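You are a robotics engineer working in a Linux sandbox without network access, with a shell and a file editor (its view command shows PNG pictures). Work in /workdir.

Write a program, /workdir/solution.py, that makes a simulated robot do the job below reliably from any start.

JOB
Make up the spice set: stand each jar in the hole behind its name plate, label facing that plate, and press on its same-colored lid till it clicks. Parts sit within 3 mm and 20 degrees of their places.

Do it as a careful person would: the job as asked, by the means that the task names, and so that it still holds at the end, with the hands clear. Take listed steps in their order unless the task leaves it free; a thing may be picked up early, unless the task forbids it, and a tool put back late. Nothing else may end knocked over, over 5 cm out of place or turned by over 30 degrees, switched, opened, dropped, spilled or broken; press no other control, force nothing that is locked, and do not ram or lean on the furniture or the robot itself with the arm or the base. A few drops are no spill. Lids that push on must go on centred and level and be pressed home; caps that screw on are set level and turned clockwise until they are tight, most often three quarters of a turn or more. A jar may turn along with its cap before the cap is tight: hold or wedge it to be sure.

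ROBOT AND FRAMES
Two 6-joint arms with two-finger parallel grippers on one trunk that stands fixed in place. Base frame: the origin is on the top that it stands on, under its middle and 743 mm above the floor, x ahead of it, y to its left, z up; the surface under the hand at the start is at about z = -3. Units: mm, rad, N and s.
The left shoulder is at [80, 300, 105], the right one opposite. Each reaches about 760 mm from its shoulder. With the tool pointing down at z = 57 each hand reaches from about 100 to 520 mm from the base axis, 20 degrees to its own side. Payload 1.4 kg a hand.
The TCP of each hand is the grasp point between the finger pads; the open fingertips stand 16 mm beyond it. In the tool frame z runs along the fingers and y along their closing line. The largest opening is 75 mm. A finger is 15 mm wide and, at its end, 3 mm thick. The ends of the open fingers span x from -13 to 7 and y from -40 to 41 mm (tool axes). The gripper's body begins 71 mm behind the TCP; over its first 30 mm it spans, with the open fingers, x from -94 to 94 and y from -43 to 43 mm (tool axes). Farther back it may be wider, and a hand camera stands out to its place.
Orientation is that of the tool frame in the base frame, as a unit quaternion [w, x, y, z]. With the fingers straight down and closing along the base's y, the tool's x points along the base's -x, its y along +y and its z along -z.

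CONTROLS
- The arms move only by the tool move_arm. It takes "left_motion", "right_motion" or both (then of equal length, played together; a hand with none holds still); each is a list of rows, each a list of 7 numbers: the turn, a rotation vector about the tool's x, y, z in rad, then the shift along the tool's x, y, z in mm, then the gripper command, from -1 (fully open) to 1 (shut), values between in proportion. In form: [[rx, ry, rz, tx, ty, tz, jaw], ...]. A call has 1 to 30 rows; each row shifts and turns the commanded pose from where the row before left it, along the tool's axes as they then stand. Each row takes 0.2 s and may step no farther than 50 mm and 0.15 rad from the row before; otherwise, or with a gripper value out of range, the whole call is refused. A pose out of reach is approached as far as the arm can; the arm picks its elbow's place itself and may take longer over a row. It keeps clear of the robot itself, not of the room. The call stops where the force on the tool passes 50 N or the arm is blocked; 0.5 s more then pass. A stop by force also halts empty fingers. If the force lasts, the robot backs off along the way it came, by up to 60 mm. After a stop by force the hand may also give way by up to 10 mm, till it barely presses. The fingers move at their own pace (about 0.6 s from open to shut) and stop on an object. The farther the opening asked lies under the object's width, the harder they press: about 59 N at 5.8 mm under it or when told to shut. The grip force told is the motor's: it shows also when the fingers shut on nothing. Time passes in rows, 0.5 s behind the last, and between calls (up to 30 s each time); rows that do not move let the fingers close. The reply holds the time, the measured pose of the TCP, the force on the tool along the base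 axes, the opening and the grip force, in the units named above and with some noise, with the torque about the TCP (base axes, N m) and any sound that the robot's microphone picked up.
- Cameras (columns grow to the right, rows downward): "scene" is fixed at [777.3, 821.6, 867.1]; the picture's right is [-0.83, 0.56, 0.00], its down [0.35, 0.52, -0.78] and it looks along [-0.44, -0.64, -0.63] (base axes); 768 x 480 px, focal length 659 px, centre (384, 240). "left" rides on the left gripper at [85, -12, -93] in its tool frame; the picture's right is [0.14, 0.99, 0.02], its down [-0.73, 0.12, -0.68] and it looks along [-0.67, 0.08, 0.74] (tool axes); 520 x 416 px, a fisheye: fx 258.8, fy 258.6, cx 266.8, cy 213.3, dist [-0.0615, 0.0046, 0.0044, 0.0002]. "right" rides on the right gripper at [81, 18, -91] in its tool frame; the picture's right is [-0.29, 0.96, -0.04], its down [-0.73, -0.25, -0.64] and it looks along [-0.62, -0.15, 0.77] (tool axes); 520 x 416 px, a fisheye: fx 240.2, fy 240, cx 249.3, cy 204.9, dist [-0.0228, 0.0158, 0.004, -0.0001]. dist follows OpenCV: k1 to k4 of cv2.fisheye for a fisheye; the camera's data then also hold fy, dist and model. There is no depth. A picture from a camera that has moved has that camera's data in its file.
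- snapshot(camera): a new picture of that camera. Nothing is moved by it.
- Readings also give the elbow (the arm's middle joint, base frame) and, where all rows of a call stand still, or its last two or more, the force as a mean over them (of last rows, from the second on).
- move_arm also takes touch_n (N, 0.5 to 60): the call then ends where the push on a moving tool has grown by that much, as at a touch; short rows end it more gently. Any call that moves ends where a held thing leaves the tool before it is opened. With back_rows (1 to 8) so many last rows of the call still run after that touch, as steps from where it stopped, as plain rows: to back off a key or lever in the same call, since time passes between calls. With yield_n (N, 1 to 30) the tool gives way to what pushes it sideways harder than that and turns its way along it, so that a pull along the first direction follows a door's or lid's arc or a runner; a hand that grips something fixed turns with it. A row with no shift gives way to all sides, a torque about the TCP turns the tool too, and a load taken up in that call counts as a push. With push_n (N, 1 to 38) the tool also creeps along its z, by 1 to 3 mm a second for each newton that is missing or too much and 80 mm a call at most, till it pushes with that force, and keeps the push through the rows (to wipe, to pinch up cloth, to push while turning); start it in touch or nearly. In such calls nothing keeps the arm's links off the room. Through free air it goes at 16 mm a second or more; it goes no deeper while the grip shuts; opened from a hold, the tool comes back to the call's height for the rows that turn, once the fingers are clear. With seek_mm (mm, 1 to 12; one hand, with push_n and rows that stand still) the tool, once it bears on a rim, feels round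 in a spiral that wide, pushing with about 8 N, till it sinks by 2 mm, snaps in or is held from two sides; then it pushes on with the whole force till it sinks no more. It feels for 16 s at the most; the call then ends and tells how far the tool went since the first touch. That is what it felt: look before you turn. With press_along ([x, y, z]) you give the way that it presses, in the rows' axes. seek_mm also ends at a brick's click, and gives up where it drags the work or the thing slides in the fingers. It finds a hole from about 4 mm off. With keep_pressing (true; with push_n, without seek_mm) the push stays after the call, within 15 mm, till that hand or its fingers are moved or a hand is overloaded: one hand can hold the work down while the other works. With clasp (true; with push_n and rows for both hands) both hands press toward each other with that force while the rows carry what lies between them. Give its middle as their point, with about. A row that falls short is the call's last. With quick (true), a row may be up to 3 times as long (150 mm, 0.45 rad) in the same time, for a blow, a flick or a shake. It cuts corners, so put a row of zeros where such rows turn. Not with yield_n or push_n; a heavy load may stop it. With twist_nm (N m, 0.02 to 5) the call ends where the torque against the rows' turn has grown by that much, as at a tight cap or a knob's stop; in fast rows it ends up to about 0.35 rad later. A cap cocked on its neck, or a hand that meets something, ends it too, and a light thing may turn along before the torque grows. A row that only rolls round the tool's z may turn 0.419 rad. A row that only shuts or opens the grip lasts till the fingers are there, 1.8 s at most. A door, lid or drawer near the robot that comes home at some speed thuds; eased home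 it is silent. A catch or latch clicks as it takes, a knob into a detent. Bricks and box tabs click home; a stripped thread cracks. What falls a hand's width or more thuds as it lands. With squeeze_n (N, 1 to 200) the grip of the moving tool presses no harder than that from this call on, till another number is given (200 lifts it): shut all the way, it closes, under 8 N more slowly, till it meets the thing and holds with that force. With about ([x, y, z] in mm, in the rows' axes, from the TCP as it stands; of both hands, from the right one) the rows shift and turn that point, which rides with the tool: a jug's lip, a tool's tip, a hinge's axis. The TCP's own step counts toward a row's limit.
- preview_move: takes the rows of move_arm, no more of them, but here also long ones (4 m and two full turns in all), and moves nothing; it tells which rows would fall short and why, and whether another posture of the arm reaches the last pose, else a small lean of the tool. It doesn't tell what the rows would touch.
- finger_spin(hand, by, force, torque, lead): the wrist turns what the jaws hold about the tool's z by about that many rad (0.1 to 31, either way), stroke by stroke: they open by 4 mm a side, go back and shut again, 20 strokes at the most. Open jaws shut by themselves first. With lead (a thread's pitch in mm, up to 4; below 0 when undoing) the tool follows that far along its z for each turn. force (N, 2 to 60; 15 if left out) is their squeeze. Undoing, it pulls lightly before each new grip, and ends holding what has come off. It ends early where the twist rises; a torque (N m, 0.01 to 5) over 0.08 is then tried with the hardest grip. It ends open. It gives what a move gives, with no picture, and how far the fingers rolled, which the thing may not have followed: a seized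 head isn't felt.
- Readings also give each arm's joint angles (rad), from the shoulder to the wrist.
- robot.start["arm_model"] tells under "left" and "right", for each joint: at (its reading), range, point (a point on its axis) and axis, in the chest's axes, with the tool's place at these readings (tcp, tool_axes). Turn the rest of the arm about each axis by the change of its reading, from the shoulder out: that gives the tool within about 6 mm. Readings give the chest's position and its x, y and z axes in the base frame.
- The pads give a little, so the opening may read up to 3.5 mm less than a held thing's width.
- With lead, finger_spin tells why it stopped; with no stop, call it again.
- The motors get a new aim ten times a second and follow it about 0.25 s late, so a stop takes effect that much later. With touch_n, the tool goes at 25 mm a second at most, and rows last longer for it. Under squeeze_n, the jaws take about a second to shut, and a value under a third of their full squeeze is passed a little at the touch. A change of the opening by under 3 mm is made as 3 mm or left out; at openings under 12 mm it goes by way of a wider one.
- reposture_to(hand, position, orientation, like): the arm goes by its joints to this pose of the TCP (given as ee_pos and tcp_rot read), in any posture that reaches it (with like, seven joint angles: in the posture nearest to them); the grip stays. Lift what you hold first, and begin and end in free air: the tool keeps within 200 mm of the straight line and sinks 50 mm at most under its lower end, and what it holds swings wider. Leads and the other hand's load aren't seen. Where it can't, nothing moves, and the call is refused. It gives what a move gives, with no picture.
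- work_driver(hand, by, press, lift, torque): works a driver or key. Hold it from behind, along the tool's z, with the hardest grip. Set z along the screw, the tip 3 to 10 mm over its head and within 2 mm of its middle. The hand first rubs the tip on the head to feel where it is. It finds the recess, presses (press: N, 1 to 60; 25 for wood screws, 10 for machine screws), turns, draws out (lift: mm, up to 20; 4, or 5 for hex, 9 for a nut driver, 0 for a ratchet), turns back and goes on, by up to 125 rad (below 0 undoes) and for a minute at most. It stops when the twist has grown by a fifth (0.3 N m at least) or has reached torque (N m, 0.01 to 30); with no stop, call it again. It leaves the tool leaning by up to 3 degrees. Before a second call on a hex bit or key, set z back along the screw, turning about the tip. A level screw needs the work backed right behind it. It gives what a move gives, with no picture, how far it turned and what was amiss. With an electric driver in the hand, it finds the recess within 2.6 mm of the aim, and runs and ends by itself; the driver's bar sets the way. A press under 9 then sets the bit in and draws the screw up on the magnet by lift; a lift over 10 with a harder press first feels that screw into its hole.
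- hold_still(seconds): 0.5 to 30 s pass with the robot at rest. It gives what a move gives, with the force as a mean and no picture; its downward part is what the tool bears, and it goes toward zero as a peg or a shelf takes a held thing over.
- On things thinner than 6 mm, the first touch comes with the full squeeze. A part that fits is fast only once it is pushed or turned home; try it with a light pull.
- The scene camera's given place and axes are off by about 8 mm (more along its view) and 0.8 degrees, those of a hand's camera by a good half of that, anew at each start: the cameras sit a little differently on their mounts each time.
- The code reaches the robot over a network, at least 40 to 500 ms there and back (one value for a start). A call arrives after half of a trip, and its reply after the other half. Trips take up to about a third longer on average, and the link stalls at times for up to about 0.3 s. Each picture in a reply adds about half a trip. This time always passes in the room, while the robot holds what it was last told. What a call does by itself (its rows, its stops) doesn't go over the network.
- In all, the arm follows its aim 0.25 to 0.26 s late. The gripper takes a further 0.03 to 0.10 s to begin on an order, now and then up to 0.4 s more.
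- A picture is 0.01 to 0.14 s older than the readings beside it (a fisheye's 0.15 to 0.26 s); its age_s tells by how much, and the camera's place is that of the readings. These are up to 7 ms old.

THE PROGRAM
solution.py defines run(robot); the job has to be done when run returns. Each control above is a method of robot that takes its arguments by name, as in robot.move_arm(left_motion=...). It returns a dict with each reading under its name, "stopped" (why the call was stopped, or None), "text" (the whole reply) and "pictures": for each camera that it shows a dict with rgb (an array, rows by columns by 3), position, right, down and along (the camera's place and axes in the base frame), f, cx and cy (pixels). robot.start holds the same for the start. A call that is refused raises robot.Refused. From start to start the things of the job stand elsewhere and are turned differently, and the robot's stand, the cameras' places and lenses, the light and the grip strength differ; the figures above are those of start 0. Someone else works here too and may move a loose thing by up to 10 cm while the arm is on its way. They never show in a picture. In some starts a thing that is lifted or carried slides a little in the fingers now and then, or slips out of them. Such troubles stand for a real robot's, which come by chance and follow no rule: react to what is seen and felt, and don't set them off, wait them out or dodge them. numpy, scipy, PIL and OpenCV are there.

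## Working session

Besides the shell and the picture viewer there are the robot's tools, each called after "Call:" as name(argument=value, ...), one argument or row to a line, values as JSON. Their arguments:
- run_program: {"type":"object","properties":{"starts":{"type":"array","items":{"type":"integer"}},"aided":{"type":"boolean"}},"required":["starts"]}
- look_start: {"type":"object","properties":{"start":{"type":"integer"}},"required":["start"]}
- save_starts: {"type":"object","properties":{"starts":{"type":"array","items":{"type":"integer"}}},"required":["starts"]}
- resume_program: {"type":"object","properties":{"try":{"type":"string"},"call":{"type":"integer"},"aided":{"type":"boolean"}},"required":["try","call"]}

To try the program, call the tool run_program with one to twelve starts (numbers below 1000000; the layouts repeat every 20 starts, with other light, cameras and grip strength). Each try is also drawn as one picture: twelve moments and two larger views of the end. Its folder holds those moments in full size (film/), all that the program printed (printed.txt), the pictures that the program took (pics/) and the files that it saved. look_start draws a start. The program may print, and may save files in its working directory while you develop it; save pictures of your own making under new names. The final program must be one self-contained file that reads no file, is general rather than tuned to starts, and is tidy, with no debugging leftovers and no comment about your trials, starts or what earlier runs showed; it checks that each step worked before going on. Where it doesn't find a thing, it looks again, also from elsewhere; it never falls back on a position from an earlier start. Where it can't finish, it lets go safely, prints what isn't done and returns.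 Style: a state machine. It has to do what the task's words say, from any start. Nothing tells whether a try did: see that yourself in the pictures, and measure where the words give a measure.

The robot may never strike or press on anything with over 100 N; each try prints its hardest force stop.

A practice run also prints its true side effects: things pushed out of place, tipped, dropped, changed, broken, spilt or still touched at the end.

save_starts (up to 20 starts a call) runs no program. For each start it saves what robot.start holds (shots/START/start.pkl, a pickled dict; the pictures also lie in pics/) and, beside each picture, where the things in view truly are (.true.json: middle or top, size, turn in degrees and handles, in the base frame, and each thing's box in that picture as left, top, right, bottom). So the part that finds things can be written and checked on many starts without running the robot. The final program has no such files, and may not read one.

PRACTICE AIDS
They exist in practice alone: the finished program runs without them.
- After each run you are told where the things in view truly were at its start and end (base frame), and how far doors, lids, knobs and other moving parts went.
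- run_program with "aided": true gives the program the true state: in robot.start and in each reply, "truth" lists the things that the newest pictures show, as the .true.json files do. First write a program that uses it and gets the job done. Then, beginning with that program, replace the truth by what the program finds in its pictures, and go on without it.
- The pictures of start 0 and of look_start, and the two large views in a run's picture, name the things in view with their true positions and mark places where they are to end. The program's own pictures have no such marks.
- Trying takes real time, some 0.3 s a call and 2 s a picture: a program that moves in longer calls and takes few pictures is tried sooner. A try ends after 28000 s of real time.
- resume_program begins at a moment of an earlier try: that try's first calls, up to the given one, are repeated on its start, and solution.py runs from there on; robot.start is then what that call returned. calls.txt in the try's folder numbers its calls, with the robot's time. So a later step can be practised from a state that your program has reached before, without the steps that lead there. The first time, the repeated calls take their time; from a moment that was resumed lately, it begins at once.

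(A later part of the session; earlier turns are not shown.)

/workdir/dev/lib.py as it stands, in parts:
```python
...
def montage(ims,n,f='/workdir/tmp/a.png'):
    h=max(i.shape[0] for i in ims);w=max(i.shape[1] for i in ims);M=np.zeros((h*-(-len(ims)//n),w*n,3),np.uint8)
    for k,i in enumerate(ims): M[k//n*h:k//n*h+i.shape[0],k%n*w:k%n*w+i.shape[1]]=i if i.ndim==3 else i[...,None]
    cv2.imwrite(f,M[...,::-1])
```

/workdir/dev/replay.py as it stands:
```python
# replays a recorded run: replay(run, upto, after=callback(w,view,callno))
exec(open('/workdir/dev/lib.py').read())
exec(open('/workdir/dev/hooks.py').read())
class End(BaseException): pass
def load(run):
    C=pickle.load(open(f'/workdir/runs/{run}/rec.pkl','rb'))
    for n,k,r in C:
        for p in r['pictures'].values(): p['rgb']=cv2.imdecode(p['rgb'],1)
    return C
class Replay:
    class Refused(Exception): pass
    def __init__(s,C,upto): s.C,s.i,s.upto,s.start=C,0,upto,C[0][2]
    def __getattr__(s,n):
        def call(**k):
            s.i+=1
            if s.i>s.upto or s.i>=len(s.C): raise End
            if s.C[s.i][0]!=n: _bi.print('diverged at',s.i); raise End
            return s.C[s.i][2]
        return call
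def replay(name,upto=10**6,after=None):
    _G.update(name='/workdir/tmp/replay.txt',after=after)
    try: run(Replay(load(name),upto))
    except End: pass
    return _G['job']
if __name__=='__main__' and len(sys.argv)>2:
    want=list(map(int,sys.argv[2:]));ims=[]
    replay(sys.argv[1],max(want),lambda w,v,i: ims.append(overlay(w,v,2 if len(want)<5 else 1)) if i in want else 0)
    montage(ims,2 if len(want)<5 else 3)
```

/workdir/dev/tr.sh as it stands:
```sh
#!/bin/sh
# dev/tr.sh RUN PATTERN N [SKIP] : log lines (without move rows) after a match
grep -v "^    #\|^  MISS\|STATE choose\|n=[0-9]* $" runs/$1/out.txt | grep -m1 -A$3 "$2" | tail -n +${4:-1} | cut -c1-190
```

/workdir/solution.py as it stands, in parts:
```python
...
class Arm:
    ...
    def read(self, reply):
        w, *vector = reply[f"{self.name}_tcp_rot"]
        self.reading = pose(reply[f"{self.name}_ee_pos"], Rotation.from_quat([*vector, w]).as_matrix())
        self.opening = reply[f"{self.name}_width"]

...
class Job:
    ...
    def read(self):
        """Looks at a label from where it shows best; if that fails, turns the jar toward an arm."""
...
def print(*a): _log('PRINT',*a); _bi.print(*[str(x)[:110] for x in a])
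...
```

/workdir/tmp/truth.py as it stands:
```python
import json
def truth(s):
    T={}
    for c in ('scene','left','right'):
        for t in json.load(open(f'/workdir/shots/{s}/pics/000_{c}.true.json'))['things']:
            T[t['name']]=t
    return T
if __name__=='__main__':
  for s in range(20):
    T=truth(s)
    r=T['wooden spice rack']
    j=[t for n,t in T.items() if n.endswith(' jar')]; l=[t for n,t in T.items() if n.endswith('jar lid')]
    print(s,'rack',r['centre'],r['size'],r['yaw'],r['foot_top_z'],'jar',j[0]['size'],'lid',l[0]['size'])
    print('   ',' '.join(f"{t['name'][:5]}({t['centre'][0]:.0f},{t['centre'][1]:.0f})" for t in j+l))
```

```bash
cd /workdir && dev/tr.sh 015_start16 "STATE release #77" 8;  grep  "PLAN red jar" runs/015_start16/out.txt | cut -c1-170; grep "red jar" runs/015_start23/out.txt | cut -c1-150| head -8; cat dev/show.py; python3 dev/show.py 015_start16:88 015_start23:67
```

```text
STATE release #77 t187 
  LOOK #80 left n=4 FOUND red jar [418 258 18]err[-0.6 3.4 -4.0] lean 88/90
STATE search #80 t190 red jar
  PLAN red jar left from [419 254 21] lean 89>0 tilt -49>40 az 91 to [425 270 0] az 70 STAGE cost 20.8 cpu 4.0
STATE approach #84 t202 
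STATE grip #90 t224 
PRINT grip: the arm fell short
STATE recover #95 t232 
PRINT recover: the arm fell short
  PLAN red jar left from [362 418 -0] lean 0>0 tilt 30>30 az 70 to [524 6 14] az -55 final cost 6.5 cpu 0.1
  PLAN red jar left from [381 440 22] lean 90>90 tilt 10>10 az 48 to [425 255 23] az 90 STAGE cost 17.5 cpu 5.1
  PLAN red jar left from [419 254 21] lean 89>0 tilt -49>40 az 91 to [425 270 0] az 70 STAGE cost 20.8 cpu 4.0
  PLAN red jar left from [419 254 21] lean 89>0 tilt -49>40 az 91 to [425 270 0] az 70 STAGE cost 35.7 cpu 4.1
  PLAN red jar left from [419 254 21] lean 89>0 tilt -49>40 az 91 to [425 270 0] az 70 STAGE cost 51.1 cpu 4.2
  PLAN red jar left from [419 254 21] lean 89>0 tilt -49>40 az 91 to [425 270 0] az 70 STAGE cost 66.5 cpu 4.0
  PLAN red jar left from [419 254 21] lean 89>0 tilt -49>40 az 91 to [425 270 0] az 70 STAGE cost 81.6 cpu 4.1
  PLAN red jar left from [419 254 21] lean 89>0 tilt -49>40 az 91 to [425 270 0] az 70 STAGE cost 97.0 cpu 4.6
  PLAN red jar left from [419 254 21] lean 89>0 tilt -49>40 az 91 to [425 270 0] az 70 STAGE cost 112.4 cpu 4.2
  LOOK #0 scene n=11 FOUND rack [354 85 0]; FOUND green jar [530 241 -0]; FOUND red jar [342 460 -0]; FOUND blue jar [348 250 -0]; FOUND black jar [41
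  PLAN red jar left from [327 455 -0] lean 0>0 tilt 10>10 az 70 to [396 70 14] az 12 final cost 5.1 cpu 0.2
DROP red jar in carry row 9 of 24
PRINT The red jar slipped out of the fingers.
STATE search #61 t123 red jar
  LOOK #64 left n=7 FOUND red jar [409 297 29]err[1.7 2.3 3.6] lean 92/90
STATE search #64 t131 red jar
PRINT Not done: the red jar does not stand in its hole with its label toward the plate.
# python3 dev/show.py run:call ... : overlays from the saved data
__name__='x'
exec(open('/workdir/dev/bench.py').read())
ims=[]
for a in sys.argv[1:]:
    r,c=a.split(':'); ims+=[overlay(w,v)[-416:,-620:][:,:520] for d,w,v in views(r) if d['call']==int(c)]
montage(ims,3 if len(ims)>4 else 2)Traceback (most recent call last):
  File "/workdir/dev/show.py", line 7, in <module>
    montage(ims,3 if len(ims)>4 else 2)
    ~~~~~~~^^^^^^^^^^^^^^^^^^^^^^^^^^^^
  File "<string>", line 16, in montage
ValueError: max() iterable argument is empty
```

View /workdir/tmp/a.png

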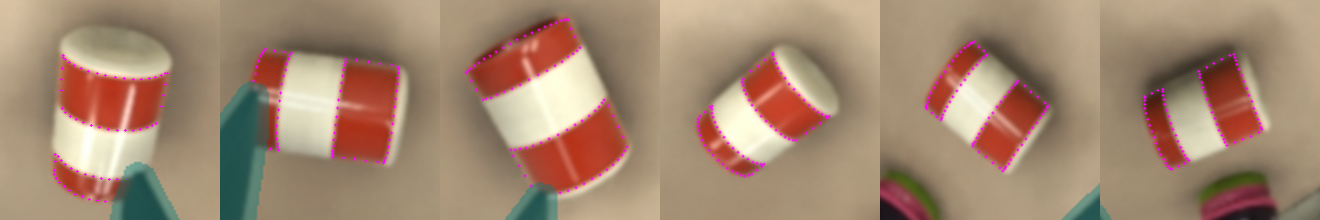

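```bash
cd /workdir && python3 - <<'E'
import re
s=open('dev/mkdata.py').read()
print('drop hook is part of the run solution:', '_dropper' in open('runs/015_start16/solution.py').read())
E
cat > dev/raw.py <<'E'
# python3 dev/raw.py run:call ... : raw pictures
exec(open('/workdir/dev/lib.py').read())
ims=[]
for a in sys.argv[1:]:
    r,c=a.split(':'); C=pickle.load(open(f'/workdir/runs/{r}/rec.pkl','rb'))
    ims+=[cv2.imdecode(p['rgb'],1)[-416:,-620:][:,:520] for p in C[int(c)][2]['pictures'].values()]
montage(ims,3 if len(ims)!=4 else 2)
E
python3 dev/raw.py 015_start16:88 015_start23:67 015_start23:79; grep -A22 "STATE search #61" runs/015_start23/out.txt | cut -c1-170; python3 - <<'E'
import pickle
for r,a,b in (('015_start16',55,125),('015_start23',55,110)):
  C=pickle.load(open(f'/workdir/runs/{r}/rec.pkl','rb'))
  for i,c in enumerate(C[:b]):
    for t in c[2].get('truth') or []:
        if c[2]['pictures'] and i>a and t['name']=='chili jar': print(r,i,c[2]['time'],t['centre'],t['yaw'],t['tilt'])
E
(for r in 16 23 22 27 24 1 11 20 25 26; do echo 015_start$r; done | xargs -P2 -n1 python3 dev/mkdata.py > tmp/mk.txt 2>&1 &)
```

```text
drop hook is part of the run solution: True
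STATE search #61 t123 red jar
    #62 l 25 rows t129 [438.1 274.2 109.3] F [0 -1 -0] w 18.0 
    #63 l 2 rows t131 [438.0 273.5 109.1] F [0 0 -1] w 75.0 
  LOOK #64 left n=7 FOUND red jar [409 297 29]err[1.7 2.3 3.6] lean 92/90
STATE choose #64 t131 
STATE search #64 t131 red jar
    #65 l 30 rows t139 [385.1 342.6 123.6] F [0 -0 0] w 75.0 
    #66 l 2 rows t140 [385.1 342.6 123.6] F [2 0 -0] w 75.0 
  LOOK #67 left n=5 
STATE choose #67 t140 
STATE choose #67 t140 
STATE choose #67 t140 
STATE choose #67 t140 
  PLAN green jar left from [516 237 -0] lean 0>0 tilt 10>10 az -10 to [411 148 14] az -2 final cost 5.1 cpu 0.2
STATE approach #67 t140 
    #68 l 2 rows t159 [385.0 342.8 123.6] F [1 -0 0] w 64.0 
    #69 l 18 rows t164 [513.1 240.6 85.9] F [2 -0 0] w 64.0 
  LOOK #70 left n=1 
    #71 l 3 rows t166 [514.5 235.4 87.4] F [2 -0 0] w 64.0 
    #72 l 3 rows t167 [512.8 233.4 85.1] F [-1 0 -1] w 64.0 
    #73 l 3 rows t168 [513.0 234.2 86.0] F [-1 0 -1] w 64.0 
STATE grip #73 t168 
    #74 l 6 rows t170 [514.7 234.0 47.7] F [2 1 0] w 64.0 Traceback (most recent call last):
  File "<stdin>", line 6, in <module>
KeyError: 'time'
```

View /workdir/tmp/a.png

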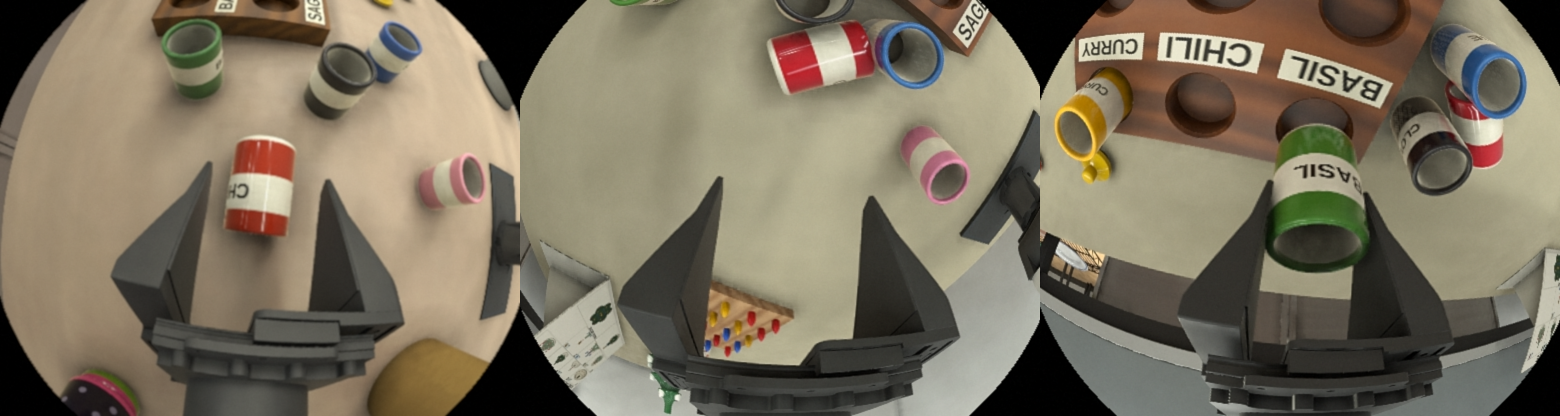

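```bash
cd /workdir && grep -h "PLAN" runs/015_start*/out.txt | grep -v "lean [0-4]>0" | awk '!s[$2$3$6$7$8$10$12]++' | cut -c8-140; python3 - <<'E'
import pickle,glob,re
from collections import Counter
c=Counter()
for f in glob.glob('/workdir/runs/01[25]*/rec.pkl'):
    for n,k,r in pickle.load(open(f,'rb')):
        if n=='move_arm':
            for l in r['text'].split('\n'):
                if not re.match('(left_|right_|chest|time)',l): c[re.sub(r'[\d.]+','#',l)[:330]]+=1
for k,v in c.items(): print(v,k)
E
```

```text
yellow jar left from [482 346 23] lean 88>0 tilt 48>-40 az 27 to [485 330 0] az 110 STAGE cost 11.3 cpu 5.6
blue lid right from [154 -268 -0] lean 0>1 tilt -18>-18 az 80 to [328 94 70] az 173 final cost 15.6 cpu 1.4
blue lid left from [184 -194 -0] lean 0>1 tilt 24>24 az -80 to [328 94 70] az 33 final cost 6.0 cpu 0.2
black lid left from [210 6 -0] lean 0>1 tilt 10>11 az -90 to [318 17 70] az -21 final cost 5.3 cpu 0.3
blue lid right from [322 -318 25] lean 116>45 tilt -26>45 az -29 to [485 -330 13] az -0 STAGE cost 14.9 cpu 3.7
red lid right from [428 -249 0] lean 0>1 tilt 17>17 az -50 to [443 -46 74] az 5 final cost 5.4 cpu 0.2
yellow lid right from [335 -183 0] lean 0>1 tilt 10>10 az 90 to [417 -122 74] az 10 final cost 5.2 cpu 0.2
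pink lid right from [357 -256 0] lean 0>1 tilt 10>10 az 100 to [330 -94 75] az 104 final cost 5.2 cpu 0.2
red jar left from [381 440 22] lean 90>90 tilt 10>10 az 48 to [425 255 23] az 90 STAGE cost 17.5 cpu 5.1
red jar left from [419 254 21] lean 89>0 tilt -49>40 az 91 to [425 270 0] az 70 STAGE cost 20.8 cpu 4.0
blue lid right from [379 -338 -0] lean 0>1 tilt 30>30 az 60 to [431 80 73] az 60 final cost 6.6 cpu 0.1
yellow lid right from [276 -51 0] lean 0>1 tilt 30>29 az 140 to [529 -72 72] az 1 final cost 6.6 cpu 0.2
yellow lid right from [432 -308 25] lean 127>126 tilt 7>6 az -75 to [425 -195 25] az -30 STAGE cost 24.0 cpu 4.0
yellow lid right from [430 -185 26] lean 123>45 tilt 43>-35 az -12 to [305 -120 12] az 120 STAGE cost 13.8 cpu 4.6
yellow lid right from [261 -183 31] lean 161>126 tilt 14>-24 az -9 to [290 -120 25] az -60 STAGE cost 23.8 cpu 5.3
yellow lid left from [294 -126 26] lean 127>45 tilt 47>-35 az -52 to [290 30 12] az -150 STAGE cost 14.4 cpu 5.3
yellow lid right from [278 20 0] lean 0>1 tilt 30>29 az 50 to [528 -72 73] az 1 final cost 6.6 cpu 0.2
pink lid right from [333 -213 0] lean 0>1 tilt 17>17 az 115 to [438 -76 72] az 32 final cost 5.4 cpu 0.2
black jar left from [449 147 18] lean 89>90 tilt 11>10 az -10 to [365 300 20] az -120 STAGE cost 21.9 cpu 4.7
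black jar left from [365 302 20] lean 90>0 tilt -40>50 az -122 to [365 300 0] az 60 STAGE cost 12.2 cpu 4.9
yellow lid right from [400 -228 0] lean 0>1 tilt 17>17 az -20 to [331 44 65] az 15 final cost 5.7 cpu 0.2
black lid right from [195 -197 -0] lean 0>1 tilt 17>16 az -60 to [391 -46 65] az 81 final cost 6.0 cpu 0.2
black lid right from [225 -94 -0] lean 0>1 tilt 17>17 az -10 to [391 -46 65] az 81 final cost 5.7 cpu 0.2
blue jar right from [427 -88 31] lean 41>0 tilt 9>50 az 2 to [305 -180 0] az -40 STAGE cost 8.0 cpu 5.8
pink jar right from [595 -31 15] lean 5>0 tilt 45>40 az 9 to [590 -27 15] az 23 final cost 8.7 cpu 0.1
yellow lid left from [401 -199 0] lean 0>2 tilt 35>35 az -60 to [555 59 77] az -56 final cost 7.3 cpu 0.1
black lid right from [341 -92 0] lean 0>1 tilt 30>29 az -10 to [513 -58 76] az 63 final cost 6.5 cpu 0.2
green lid right from [242 -285 0] lean 0>1 tilt 17>18 az 100 to [402 0 76] az 45 final cost 5.4 cpu 0.2
blue jar right from [438 -88 98] lean 180>90 tilt 50>-40 az 97 to [335 -135 24] az 120 STAGE cost 22.1 cpu 6.1
blue jar right from [375 -208 23] lean 91>0 tilt -41>50 az 118 to [365 -210 0] az -60 STAGE cost 11.4 cpu 5.4
black lid right from [353 -532 26] lean 119>45 tilt 39>-35 az -86 to [275 -330 13] az 90 STAGE cost 26.8 cpu 3.6
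black lid right from [354 -511 20] lean 85>45 tilt -5>35 az -4 to [485 -285 13] az -0 STAGE cost 22.5 cpu 3.6
black lid right from [354 -511 20] lean 85>45 tilt 5>45 az -4 to [485 -285 13] az 0 STAGE cost 27.2 cpu 3.6
black lid right from [354 -511 20] lean 85>126 tilt 35>-6 az -7 to [350 -330 26] az -120 STAGE cost 35.1 cpu 3.7
black lid right from [354 -511 20] lean 85>45 tilt -15>25 az -10 to [350 -330 13] az 0 STAGE cost 35.7 cpu 3.6
black lid right from [354 -511 20] lean 85>126 tilt 45>4 az 1 to [275 -330 26] az 90 STAGE cost 40.5 cpu 3.7
blue lid right from [437 25 69] lean 1>1 tilt 23>23 az 19 to [436 -88 77] az -23 final cost 6.3 cpu 0.1
black lid left from [157 17 -0] lean 0>1 tilt 10>9 az -50 to [306 86 73] az 17 final cost 5.2 cpu 0.2
yellow lid right from [476 -81 0] lean 0>1 tilt 17>16 az 0 to [383 -9 73] az 2 final cost 5.4 cpu 0.2
blue jar left from [317 223 21] lean 89>90 tilt 1>-0 az 5 to [290 150 22] az -150 STAGE cost 18.4 cpu 5.7
blue jar left from [294 141 22] lean 90>0 tilt -50>40 az -148 to [290 150 0] az 20 STAGE cost 16.5 cpu 4.3
blue jar left from [294 140 22] lean 90>0 tilt 40>-50 az 31 to [245 90 0] az 60 STAGE cost 11.7 cpu 5.6
red lid right from [474 -278 -0] lean 0>1 tilt 35>36 az -70 to [436 101 69] az 74 final cost 7.5 cpu 0.1
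red lid right from [451 -159 0] lean 0>1 tilt 35>36 az -47 to [436 101 69] az 74 final cost 7.5 cpu 0.2
red lid right from [447 -161 -0] lean 0>1 tilt 35>36 az -47 to [436 101 69] az 74 final cost 7.5 cpu 0.2
black lid left from [307 -163 0] lean 0>1 tilt 24>24 az -30 to [474 24 69] az -38 final cost 6.2 cpu 0.2
green lid right from [233 -236 -0] lean 0>1 tilt 24>24 az 110 to [368 69 69] az 22 final cost 6.1 cpu 0.2
red jar right from [392 -103 29] lean 56>0 tilt 38>-18 az 77 to [350 60 0] az -60 STAGE cost 11.7 cpu 5.3
pink lid right from [353 -234 30] lean 32>0 tilt -2>30 az -14 to [350 -300 0] az -40 STAGE cost 6.6 cpu 2.3
red lid right from [499 -323 -0] lean 0>1 tilt 10>10 az -60 to [386 -115 66] az 34 final cost 5.5 cpu 0.1
yellow lid right from [539 -117 0] lean 0>1 tilt 24>24 az 40 to [394 -187 66] az -43 final cost 6.1 cpu 0.1
pink lid right from [388 -302 -0] lean 0>1 tilt 10>10 az 96 to [312 -195 66] az -27 final cost 5.5 cpu 0.2
red jar right from [451 174 23] lean 90>0 tilt -40>50 az -60 to [425 180 0] az 50 STAGE cost 14.3 cpu 5.4
pink lid right from [440 -323 1] lean 0>1 tilt 10>10 az -80 to [406 -106 71] az 14 final cost 5.3 cpu 0.2
green lid right from [282 -269 -0] lean 0>1 tilt 10>11 az 20 to [283 22 71] az 90 final cost 5.3 cpu 0.2
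black lid right from [206 -204 -0] lean 0>1 tilt 10>9 az 140 to [331 -84 71] az 103 final cost 5.6 cpu 0.2
yellow jar left from [376 126 20] lean 90>0 tilt -40>50 az 69 to [380 120 0] az -100 STAGE cost 12.7 cpu 5.2
yellow lid right from [482 -110 -0] lean 0>1 tilt 10>11 az 40 to [318 -12 65] az 93 final cost 5.5 cpu 0.2
pink lid right from [492 -238 0] lean 0>1 tilt 10>9 az 80 to [326 -93 65] az -28 final cost 5.5 cpu 0.2
blue jar left from [185 -105 85] lean 179>90 tilt 51>-40 az 1 to [245 90 20] az 30 STAGE cost 23.5 cpu 6.8
green jar right from [178 -24 84] lean 180>90 tilt 50>-40 az 29 to [215 -225 20] az -60 STAGE cost 25.1 cpu 6.2
green jar right from [209 -229 20] lean 92>90 tilt 12>10 az -61 to [350 -270 20] az 90 STAGE cost 17.6 cpu 5.5
green jar right from [350 -341 18] lean 89>0 tilt -39>50 az 92 to [350 -330 0] az 50 STAGE cost 11.9 cpu 5.3
blue jar left from [183 53 20] lean 90>0 tilt -40>50 az 28 to [245 180 0] az 40 STAGE cost 12.8 cpu 6.7
green lid right from [377 -311 88] lean 172>126 tilt 32>-14 az 13 to [470 -330 23] az -90 STAGE cost 22.6 cpu 3.8
green lid right from [414 -328 7] lean 51>45 tilt -1>5 az -18 to [440 -300 11] az -0 STAGE cost 11.7 cpu 3.6
green jar left from [218 214 20] lean 92>0 tilt -42>50 az -118 to [290 195 0] az 50 STAGE cost 12.1 cpu 6.2
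green lid right from [406 -335 9] lean 62>45 tilt -2>15 az -28 to [410 -330 11] az -0 STAGE cost 13.0 cpu 3.4
blue lid right from [138 -177 12] lean 57>0 tilt 38>-18 az 87 to [185 -240 0] az -30 STAGE cost 15.3 cpu 2.2
2943 left joints allow a turn about the tool's z of: [#, -#]
2881 right joints allow a turn about the tool's z of: [#, -#]
109 heard: snap
13 heard: thud
2 stopped in row # (left hand): the held thing left the tool; the commanded pose is now the measured one
2 right hand out of reach, approached as far as the arm can: row # (row #: the arm can't take that pose from this posture; short by # mm and # rad)
1 heard: pop
9 left joints allow a turn about the tool's z of: [#, #]
10 right hand out of reach, approached as far as the arm can: row # (row #: the arm would meet the robot's body; short by # mm and # rad)
66 stops so far: #, the hardest at # N
2 stopped in row # (right hand): the force on the tool passed its limit at # N (the readings are from after the stop); the commanded pose is now the measured one
1 right joints allow a turn about the tool's z of: [#, #]
1 left hand out of reach, approached as far as the arm can: row # (row #: the arm can't take that pose from this posture; short by # mm and # rad)
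1 right hand out of reach, approached as far as the arm can: row # (row #: joint # at its end (# is at the shoulder); short by # mm and # rad)
```

```bash
cd /workdir && dev/tr.sh 015_start22 "DROP black lid" 12; grep -m1 -B7 -A3 "approach: the arm fell" runs/015_start22/out.txt | cut -c1-170; grep -m1 -B14 "65 N" runs/015_start22/out.txt | cut -c1-170;
```

```text
DROP black lid in align row 0 of 3
PRINT align: the held thing left the tool
STATE recover #365 t786 
PRINT The black lid slipped out of the fingers.
STATE search #368 t790 black lid
STATE search #372 t795 black lid
STATE search #375 t802 black lid
STATE search #378 t808 black lid
STATE search #383 t822 black lid
  LOOK #386 scene n=7 FOUND black lid [163 -179 -0]err[-349.7 -120.6 -75.8] lean 0/0
STATE search #386 t829 black lid
  LOOK #389 right n=4 MISSED black lid err[-349.7 -120.6 -75.8] lean 0/0
STATE search #389 t844 black lid
STATE approach #528 t1210 
    #529 r 24 rows t1220 [352.7 -518.9 72.1] F [-0 0 -0] w 65.9 
  LOOK #530 right n=1 OFF blue lid err[70.2 235.6 8.6] lean 1/0; MOVED black lid [354 -511 20]err[-143.2 -453.7 -71.0] lean 85/0
STATE choose #530 t1220 
  PLAN black lid right from [354 -511 20] lean 85>45 tilt -5>35 az -4 to [485 -285 13] az -0 STAGE cost 22.5 cpu 3.6
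STATE approach #530 t1220 
    #531 r 21 rows t1231 [355.3 -498.5 126.7] F [-5 9 20] w 65.3 
PRINT approach: the arm fell short
STATE recover #531 t1231 
    #532 r 2 rows t1232 [355.3 -498.5 126.7] F [-3 9 21] w 65.3 
    #533 r 2 rows t1234 [355.2 -493.7 127.3] F [-3 10 21] w 74.2 
    #545 r 12 rows t1262 [375.4 -512.1 128.7] F [-10 22 30] w 63.0 
PRINT approach: the arm fell short
STATE recover #545 t1262 
    #546 r 2 rows t1264 [375.5 -512.1 128.8] F [-10 22 30] w 63.0 
    #547 r 2 rows t1265 [376.1 -506.7 130.5] F [-12 23 29] w 72.6 
    #548 r 4 rows t1267 [376.4 -506.0 131.3] F [-10 19 22] w 73.0 
STATE choose #548 t1267 
  PLAN black lid right from [354 -511 20] lean 85>45 tilt -15>25 az -10 to [350 -330 13] az 0 STAGE cost 35.7 cpu 3.6
STATE approach #548 t1267 
    #549 r 2 rows t1272 [376.8 -510.0 128.5] F [-9 19 22] w 63.0 
    #550 r 14 rows t1276 [349.8 -514.5 116.5] F [-1 28 34] w 64.0 
PRINT approach: the arm fell short
STATE recover #550 t1276 
    #551 r 2 rows t1277 [349.8 -514.5 116.5] F [-1 28 34] w 64.0 
    #552 r 2 rows t1278 [351.8 -506.0 125.3] F [-2 1 0] w 72.0 stopped in row 1 (right hand): the force on the tool passed its limit at 65 N (the readings are from after 
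```

```bash
cd /workdir && grep -B22 "unsupported" runs/015_start1/out.txt | grep -v "^    #" | cut -c1-200; grep -h -B3 "approach: the arm fell" runs/015_start1/out.txt | cut -c1-250; grep -h -A3 "out of reach" runs/015_start1/out.txt | grep "^    #" | cut -c1-250 | head; cat dev/bench2.py dev/bench2s.py; cat tmp/mk.txt
```

```text
  LOOK #26 right n=6 
  LOOK #27 scene n=12 
STATE choose #27 t65 
  PLAN yellow jar left from [572 349 0] lean 0>0 tilt 17>17 az -10 to [394 -70 14] az -33 final cost 5.3 cpu 0.2
STATE approach #27 t65 
  LOOK #31 left n=1 MOVED yellow jar [577 349 0]err[4.2 -0.1 0.0] lean 0/0
STATE grip #36 t87 
STATE carry #42 t96 
PRINT carry: unsupported operand type(s) for -: 'float' and 'NoneType'
STATE approach #207 t401 
    #208 l 2 rows t404 [322.9 86.4 93.0] F [0 0 0] w 42.2 
    #209 l 23 rows t409 [177.3 -116.0 111.7] F [-1 1 19] w 42.2 
PRINT approach: the arm fell short
--
    #335 l 15 rows t665 [261.5 320.1 163.4] F [1 1 1] w 34.0 
    #336 r 2 rows t666 [261.9 -320.0 161.5] F [1 0 0] w 33.5 
    #337 r 30 rows t672 [153.5 -255.2 139.3] F [2 -1 -1] w 33.5  right hand out of reach, approached as far as the arm can: row 24 (row 24: the arm would meet the robot's body; short by 4.0 mm and 0.017 rad)
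PRINT approach: the arm fell short
    #211 l 2 rows t412 [176.7 -112.4 113.6] F [0 0 1] w 60.2  left hand out of reach, approached as far as the arm can: row 1 (row 1: the arm can't take that pose from this posture; short by 0.0 mm and 0.07 rad)
    #212 l 3 rows t414 [177.7 -119.4 73.4] F [1 -0 0] w 60.2 
    #337 r 30 rows t672 [153.5 -255.2 139.3] F [2 -1 -1] w 33.5  right hand out of reach, approached as far as the arm can: row 24 (row 24: the arm would meet the robot's body; short by 4.0 mm and 0.017 rad)
    #338 r 2 rows t673 [153.5 -254.9 139.2] F [1 0 -0] w 33.5 
    #353 r 13 rows t703 [154.7 -270.2 143.1] F [-0 -0 0] w 17.0  right hand out of reach, approached as far as the arm can: row 10 (row 10: joint 4 at its end (1 is at the shoulder); short by 11.0 mm and 0.035 rad)
    #354 r 19 rows t708 [180.4 -194.3 49.0] F [-0 0 0] w 17.0 
# search with each thing forgotten in turn: found rightly / wrongly / not at all
__name__='x'
exec(open('/workdir/dev/bench.py').read())
R=Counter();C=[]
for d,w,v in views(sys.argv[1]):
    for t in w.things[1:]:
        if t.inhand: continue
        plain=t.ok and w.in_plain_view(v,t); stay=t.stay; t.stay=None
        s,place,_=w.search(v,t); t.stay=stay
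        ok=s and t.true is not None and length(origin(place)-t.true)<25
        if s and not ok: m=s.matched+(s.painted-s.spilt)/2; C.append((m,f"{d['run'][4:]}#{d['call']} {t} {origin(place).round()} m{s.matched:.2f} p{s.painted:.2f}-{s.spilt:.2f}",crop(w,v,place,t,80,2)))
        if plain: R['ok' if ok else f'not {t} {"rack" if stay[0][2,3]>6 else ""}']+=1
pickle.dump((R,C),open(sys.argv[2],'wb'))
exec(open('/workdir/dev/lib.py').read())
A=[pickle.load(open(f'/workdir/tmp/s{k}.pkl','rb')) for k in (1,2)]; print(dict(A[0][0]+A[1][0])); C=sorted(A[0][1]+A[1][1],key=lambda c:-c[0])
print(len(C),'\n'.join('%.2f '%c[0]+c[1] for c in C[:12])); montage([c[2] for c in C[:16]],8)
```

```bash
cd /workdir && sleep 200; cat tmp/mk.txt; grep -B4 -A14 "#209 l" runs/015_start1/out.txt | cut -c1-150; python3 - <<'E'
import pickle
C=pickle.load(open('/workdir/runs/015_start1/rec.pkl','rb'))
print(C[209][2]['text']); print([ [round(x,2) for x in r] for r in C[209][1]['left_motion'][-6:]])
E
python3 dev/raw.py 015_start1:31 015_start1:216
```

```text
carry: the held thing left the tool
The red jar slipped out of the fingers.
carry: the held thing left the tool
The pink lid slipped out of the fingers.
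Not done: the red jar does not stand in its hole with its label toward the plate.
Not done: the red lid has no
015_start23 55
carry: the held thing left the tool
The red jar slipped out of the fingers.
grip: the arm fell short
recover: the arm fell short
grip: the arm fell short
recover: the arm fell short
grip: the arm fell short
recover: the arm fell short
grip: the arm fell short
recover: the arm fell short
grip: the arm fell short
recover: the arm fell short
grip: the arm fell short
recover: the arm fell short
grip: the arm fell short
recover: the arm fell short
carry: the held thing left the tool
The yellow lid slipped out of the fingers.
carry: the held thing left the tool
The yellow lid slipped out of the fingers.
Not done: the red jar does not stand in its hole with its label toward the plate.
Not done: the red lid has no
015_start16 115
STATE choose #207 t401 
  PLAN green lid left from [191 -106 -0] lean 0>0 tilt 17>17 az 10 to [416 80 70] az -81 final cost 5.5 cpu 0.2
STATE approach #207 t401 
    #208 l 2 rows t404 [322.9 86.4 93.0] F [0 0 0] w 42.2 
    #209 l 23 rows t409 [177.3 -116.0 111.7] F [-1 1 19] w 42.2 
PRINT approach: the arm fell short
STATE recover #209 t409 
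    #210 l 2 rows t410 [177.3 -116.1 111.7] F [-1 2 17] w 42.2 
    #211 l 2 rows t412 [176.7 -112.4 113.6] F [0 0 1] w 60.2  left hand out of reach, approached as far as the arm can: row 1 (row 1: the arm can't ta
    #212 l 3 rows t414 [177.7 -119.4 73.4] F [1 -0 0] w 60.2 
PRINT recover: the arm fell short
STATE recover #212 t414 
    #213 l 2 rows t415 [177.7 -119.4 73.4] F [0 -0 1] w 60.2 
    #214 l 2 rows t416 [178.1 -119.3 72.7] F [-1 -1 0] w 75.0 
    #215 l 7 rows t418 [179.2 -117.4 116.0] F [-1 0 -1] w 75.0 
STATE choose #215 t418 
  PLAN green lid left from [191 -106 -0] lean 0>0 tilt 17>17 az -30 to [416 80 70] az -81 final cost 5.5 cpu 0.2
STATE approach #215 t418 
    #216 l 2 rows t420 [178.5 -117.2 117.2] F [-1 2 -1] w 34.5 
time: 409.4
left_ee_pos: [177.3, -116.0, 111.7]
left_tcp_rot: [0.151, -0.098, 0.982, -0.048]
left_ft_force: [-0.8, 1.1, 18.6]
left_mean force: [-0.15, -0.01, 19.48]
left_ft_torque: [0.41, 0.08, 0.01]
left_width: 42.2
left_gripper_force: 50.8
left_joint angles: [1.306, 0.506, 0.0, 1.229, 1.258, 1.854, 1.485]
left_elbow: [99.1, 157.0, 336.0]
right_ee_pos: [261.1, -322.0, 160.1]
right_tcp_rot: [0.113, 0.051, 0.992, -0.012]
right_ft_force: [0.3, -0.8, 0.4]
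right_mean force: [0.27, 0.04, 0.5]
right_ft_torque: [-0.02, -0.01, -0.02]
right_width: 75.0
right_gripper_force: 0.2
right_joint angles: [-0.099, -0.295, 0.0, 1.92, 1.29, 1.583, 0.002]
right_elbow: [2.8, -293.9, 357.9]
left joints allow a turn about the tool's z of: [3.665, -0.524]
chest position: [0.1, 0.0, 105.0]
chest axes: [[1.0, 0.0, 0.0001], [0.0, 1.0, -0.0001], [-0.0001, 0.0001, 1.0]]
[[-0.0, -0.02, -0.07, 9.57, -10.16, -1.73, 0.09], [0.0, -0.02, -0.07, 10.31, -9.13, -1.96, 0.09], [0.0, 0.0, -0.0, 7.54, 1.14, 24.59, 0.09], [0.0, 0.0, -0.0, 7.54, 1.14, 24.59, 0.09], [0.0, -0.0, 0.0, 0.0, 0.0, -0.0, 0.09], [0.0, -0.0, 0.0, 0.0, 0.0, -0.0, 0.09]]
```

```bash
cd /workdir && grep -B34  "#209 l" runs/015_start1/out.txt | cut -c1-170 | head -31
```

```text
    #188 l 6 rows t371 [311.9 10.8 99.9] F [-0 1 -1] w 61.8 
  LOOK #189 left n=9 
STATE choose #189 t371 
  PLAN blue jar left from [300 217 0] lean 0>0 tilt 10>10 az -80 to [328 93 14] az -64 final cost 5.1 cpu 0.2
STATE approach #189 t371 
    #190 l 12 rows t375 [299.3 213.8 94.6] F [0 0 -1] w 61.8 
  LOOK #191 left n=6 
    #192 l 3 rows t377 [298.5 214.4 89.1] F [0 -0 1] w 61.8 
    #193 l 3 rows t379 [298.8 215.4 86.6] F [-1 -0 0] w 61.8 
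STATE grip #193 t379 
    #194 l 6 rows t381 [297.4 215.6 47.4] F [4 0 1] w 61.8 
    #195 l 3 rows t382 [297.7 215.3 47.3] F [-0 0 -1] w 61.8 
    #196 l 3 rows t383 [299.1 214.5 47.8] F [-1 0 1] w 61.8 
    #197 l 2 rows t385 [299.1 214.0 47.9] F [0 -0 -0] w 42.5 
    #198 l 6 rows t387 [301.1 213.1 76.6] F [-0 0 0] w 42.5 
STATE carry #198 t387 
    #199 l 13 rows t390 [322.6 85.8 110.6] F [-1 2 0] w 42.5 
STATE align #199 t390 
  LOOK #200 left n=7 HELD blue jar seen d[-0.8 -0.3 -0.0][0.3 -0.4 -0.1] err[0.1 1.1 1.1] lean 1/1
    #201 l 5 rows t393 [323.1 86.9 90.4] F [1 0 -1] w 42.5 
    #202 l 3 rows t394 [323.3 87.5 86.1] F [-0 0 0] w 42.5 
  MISS align blue jar [-0.2 0.8 24.4] lean 0.1
STATE lower #202 t394 
    #203 l 6 rows t396 [324.3 86.5 72.3] F [-1 0 0] w 42.5 
    #204 l 5 rows t398 [323.5 87.2 62.6] F [1 -2 7] w 42.5 
  MISS lower blue jar [0.3 0.8 0.9] lean 0.1
STATE release #204 t398 
    #205 l 2 rows t399 [322.7 87.6 59.2] F [1 -0 1] w 62.5 
    #206 l 7 rows t401 [322.9 86.2 93.0] F [0 0 -0] w 62.5 
  LOOK #207 left n=7 
STATE choose #207 t401 
```

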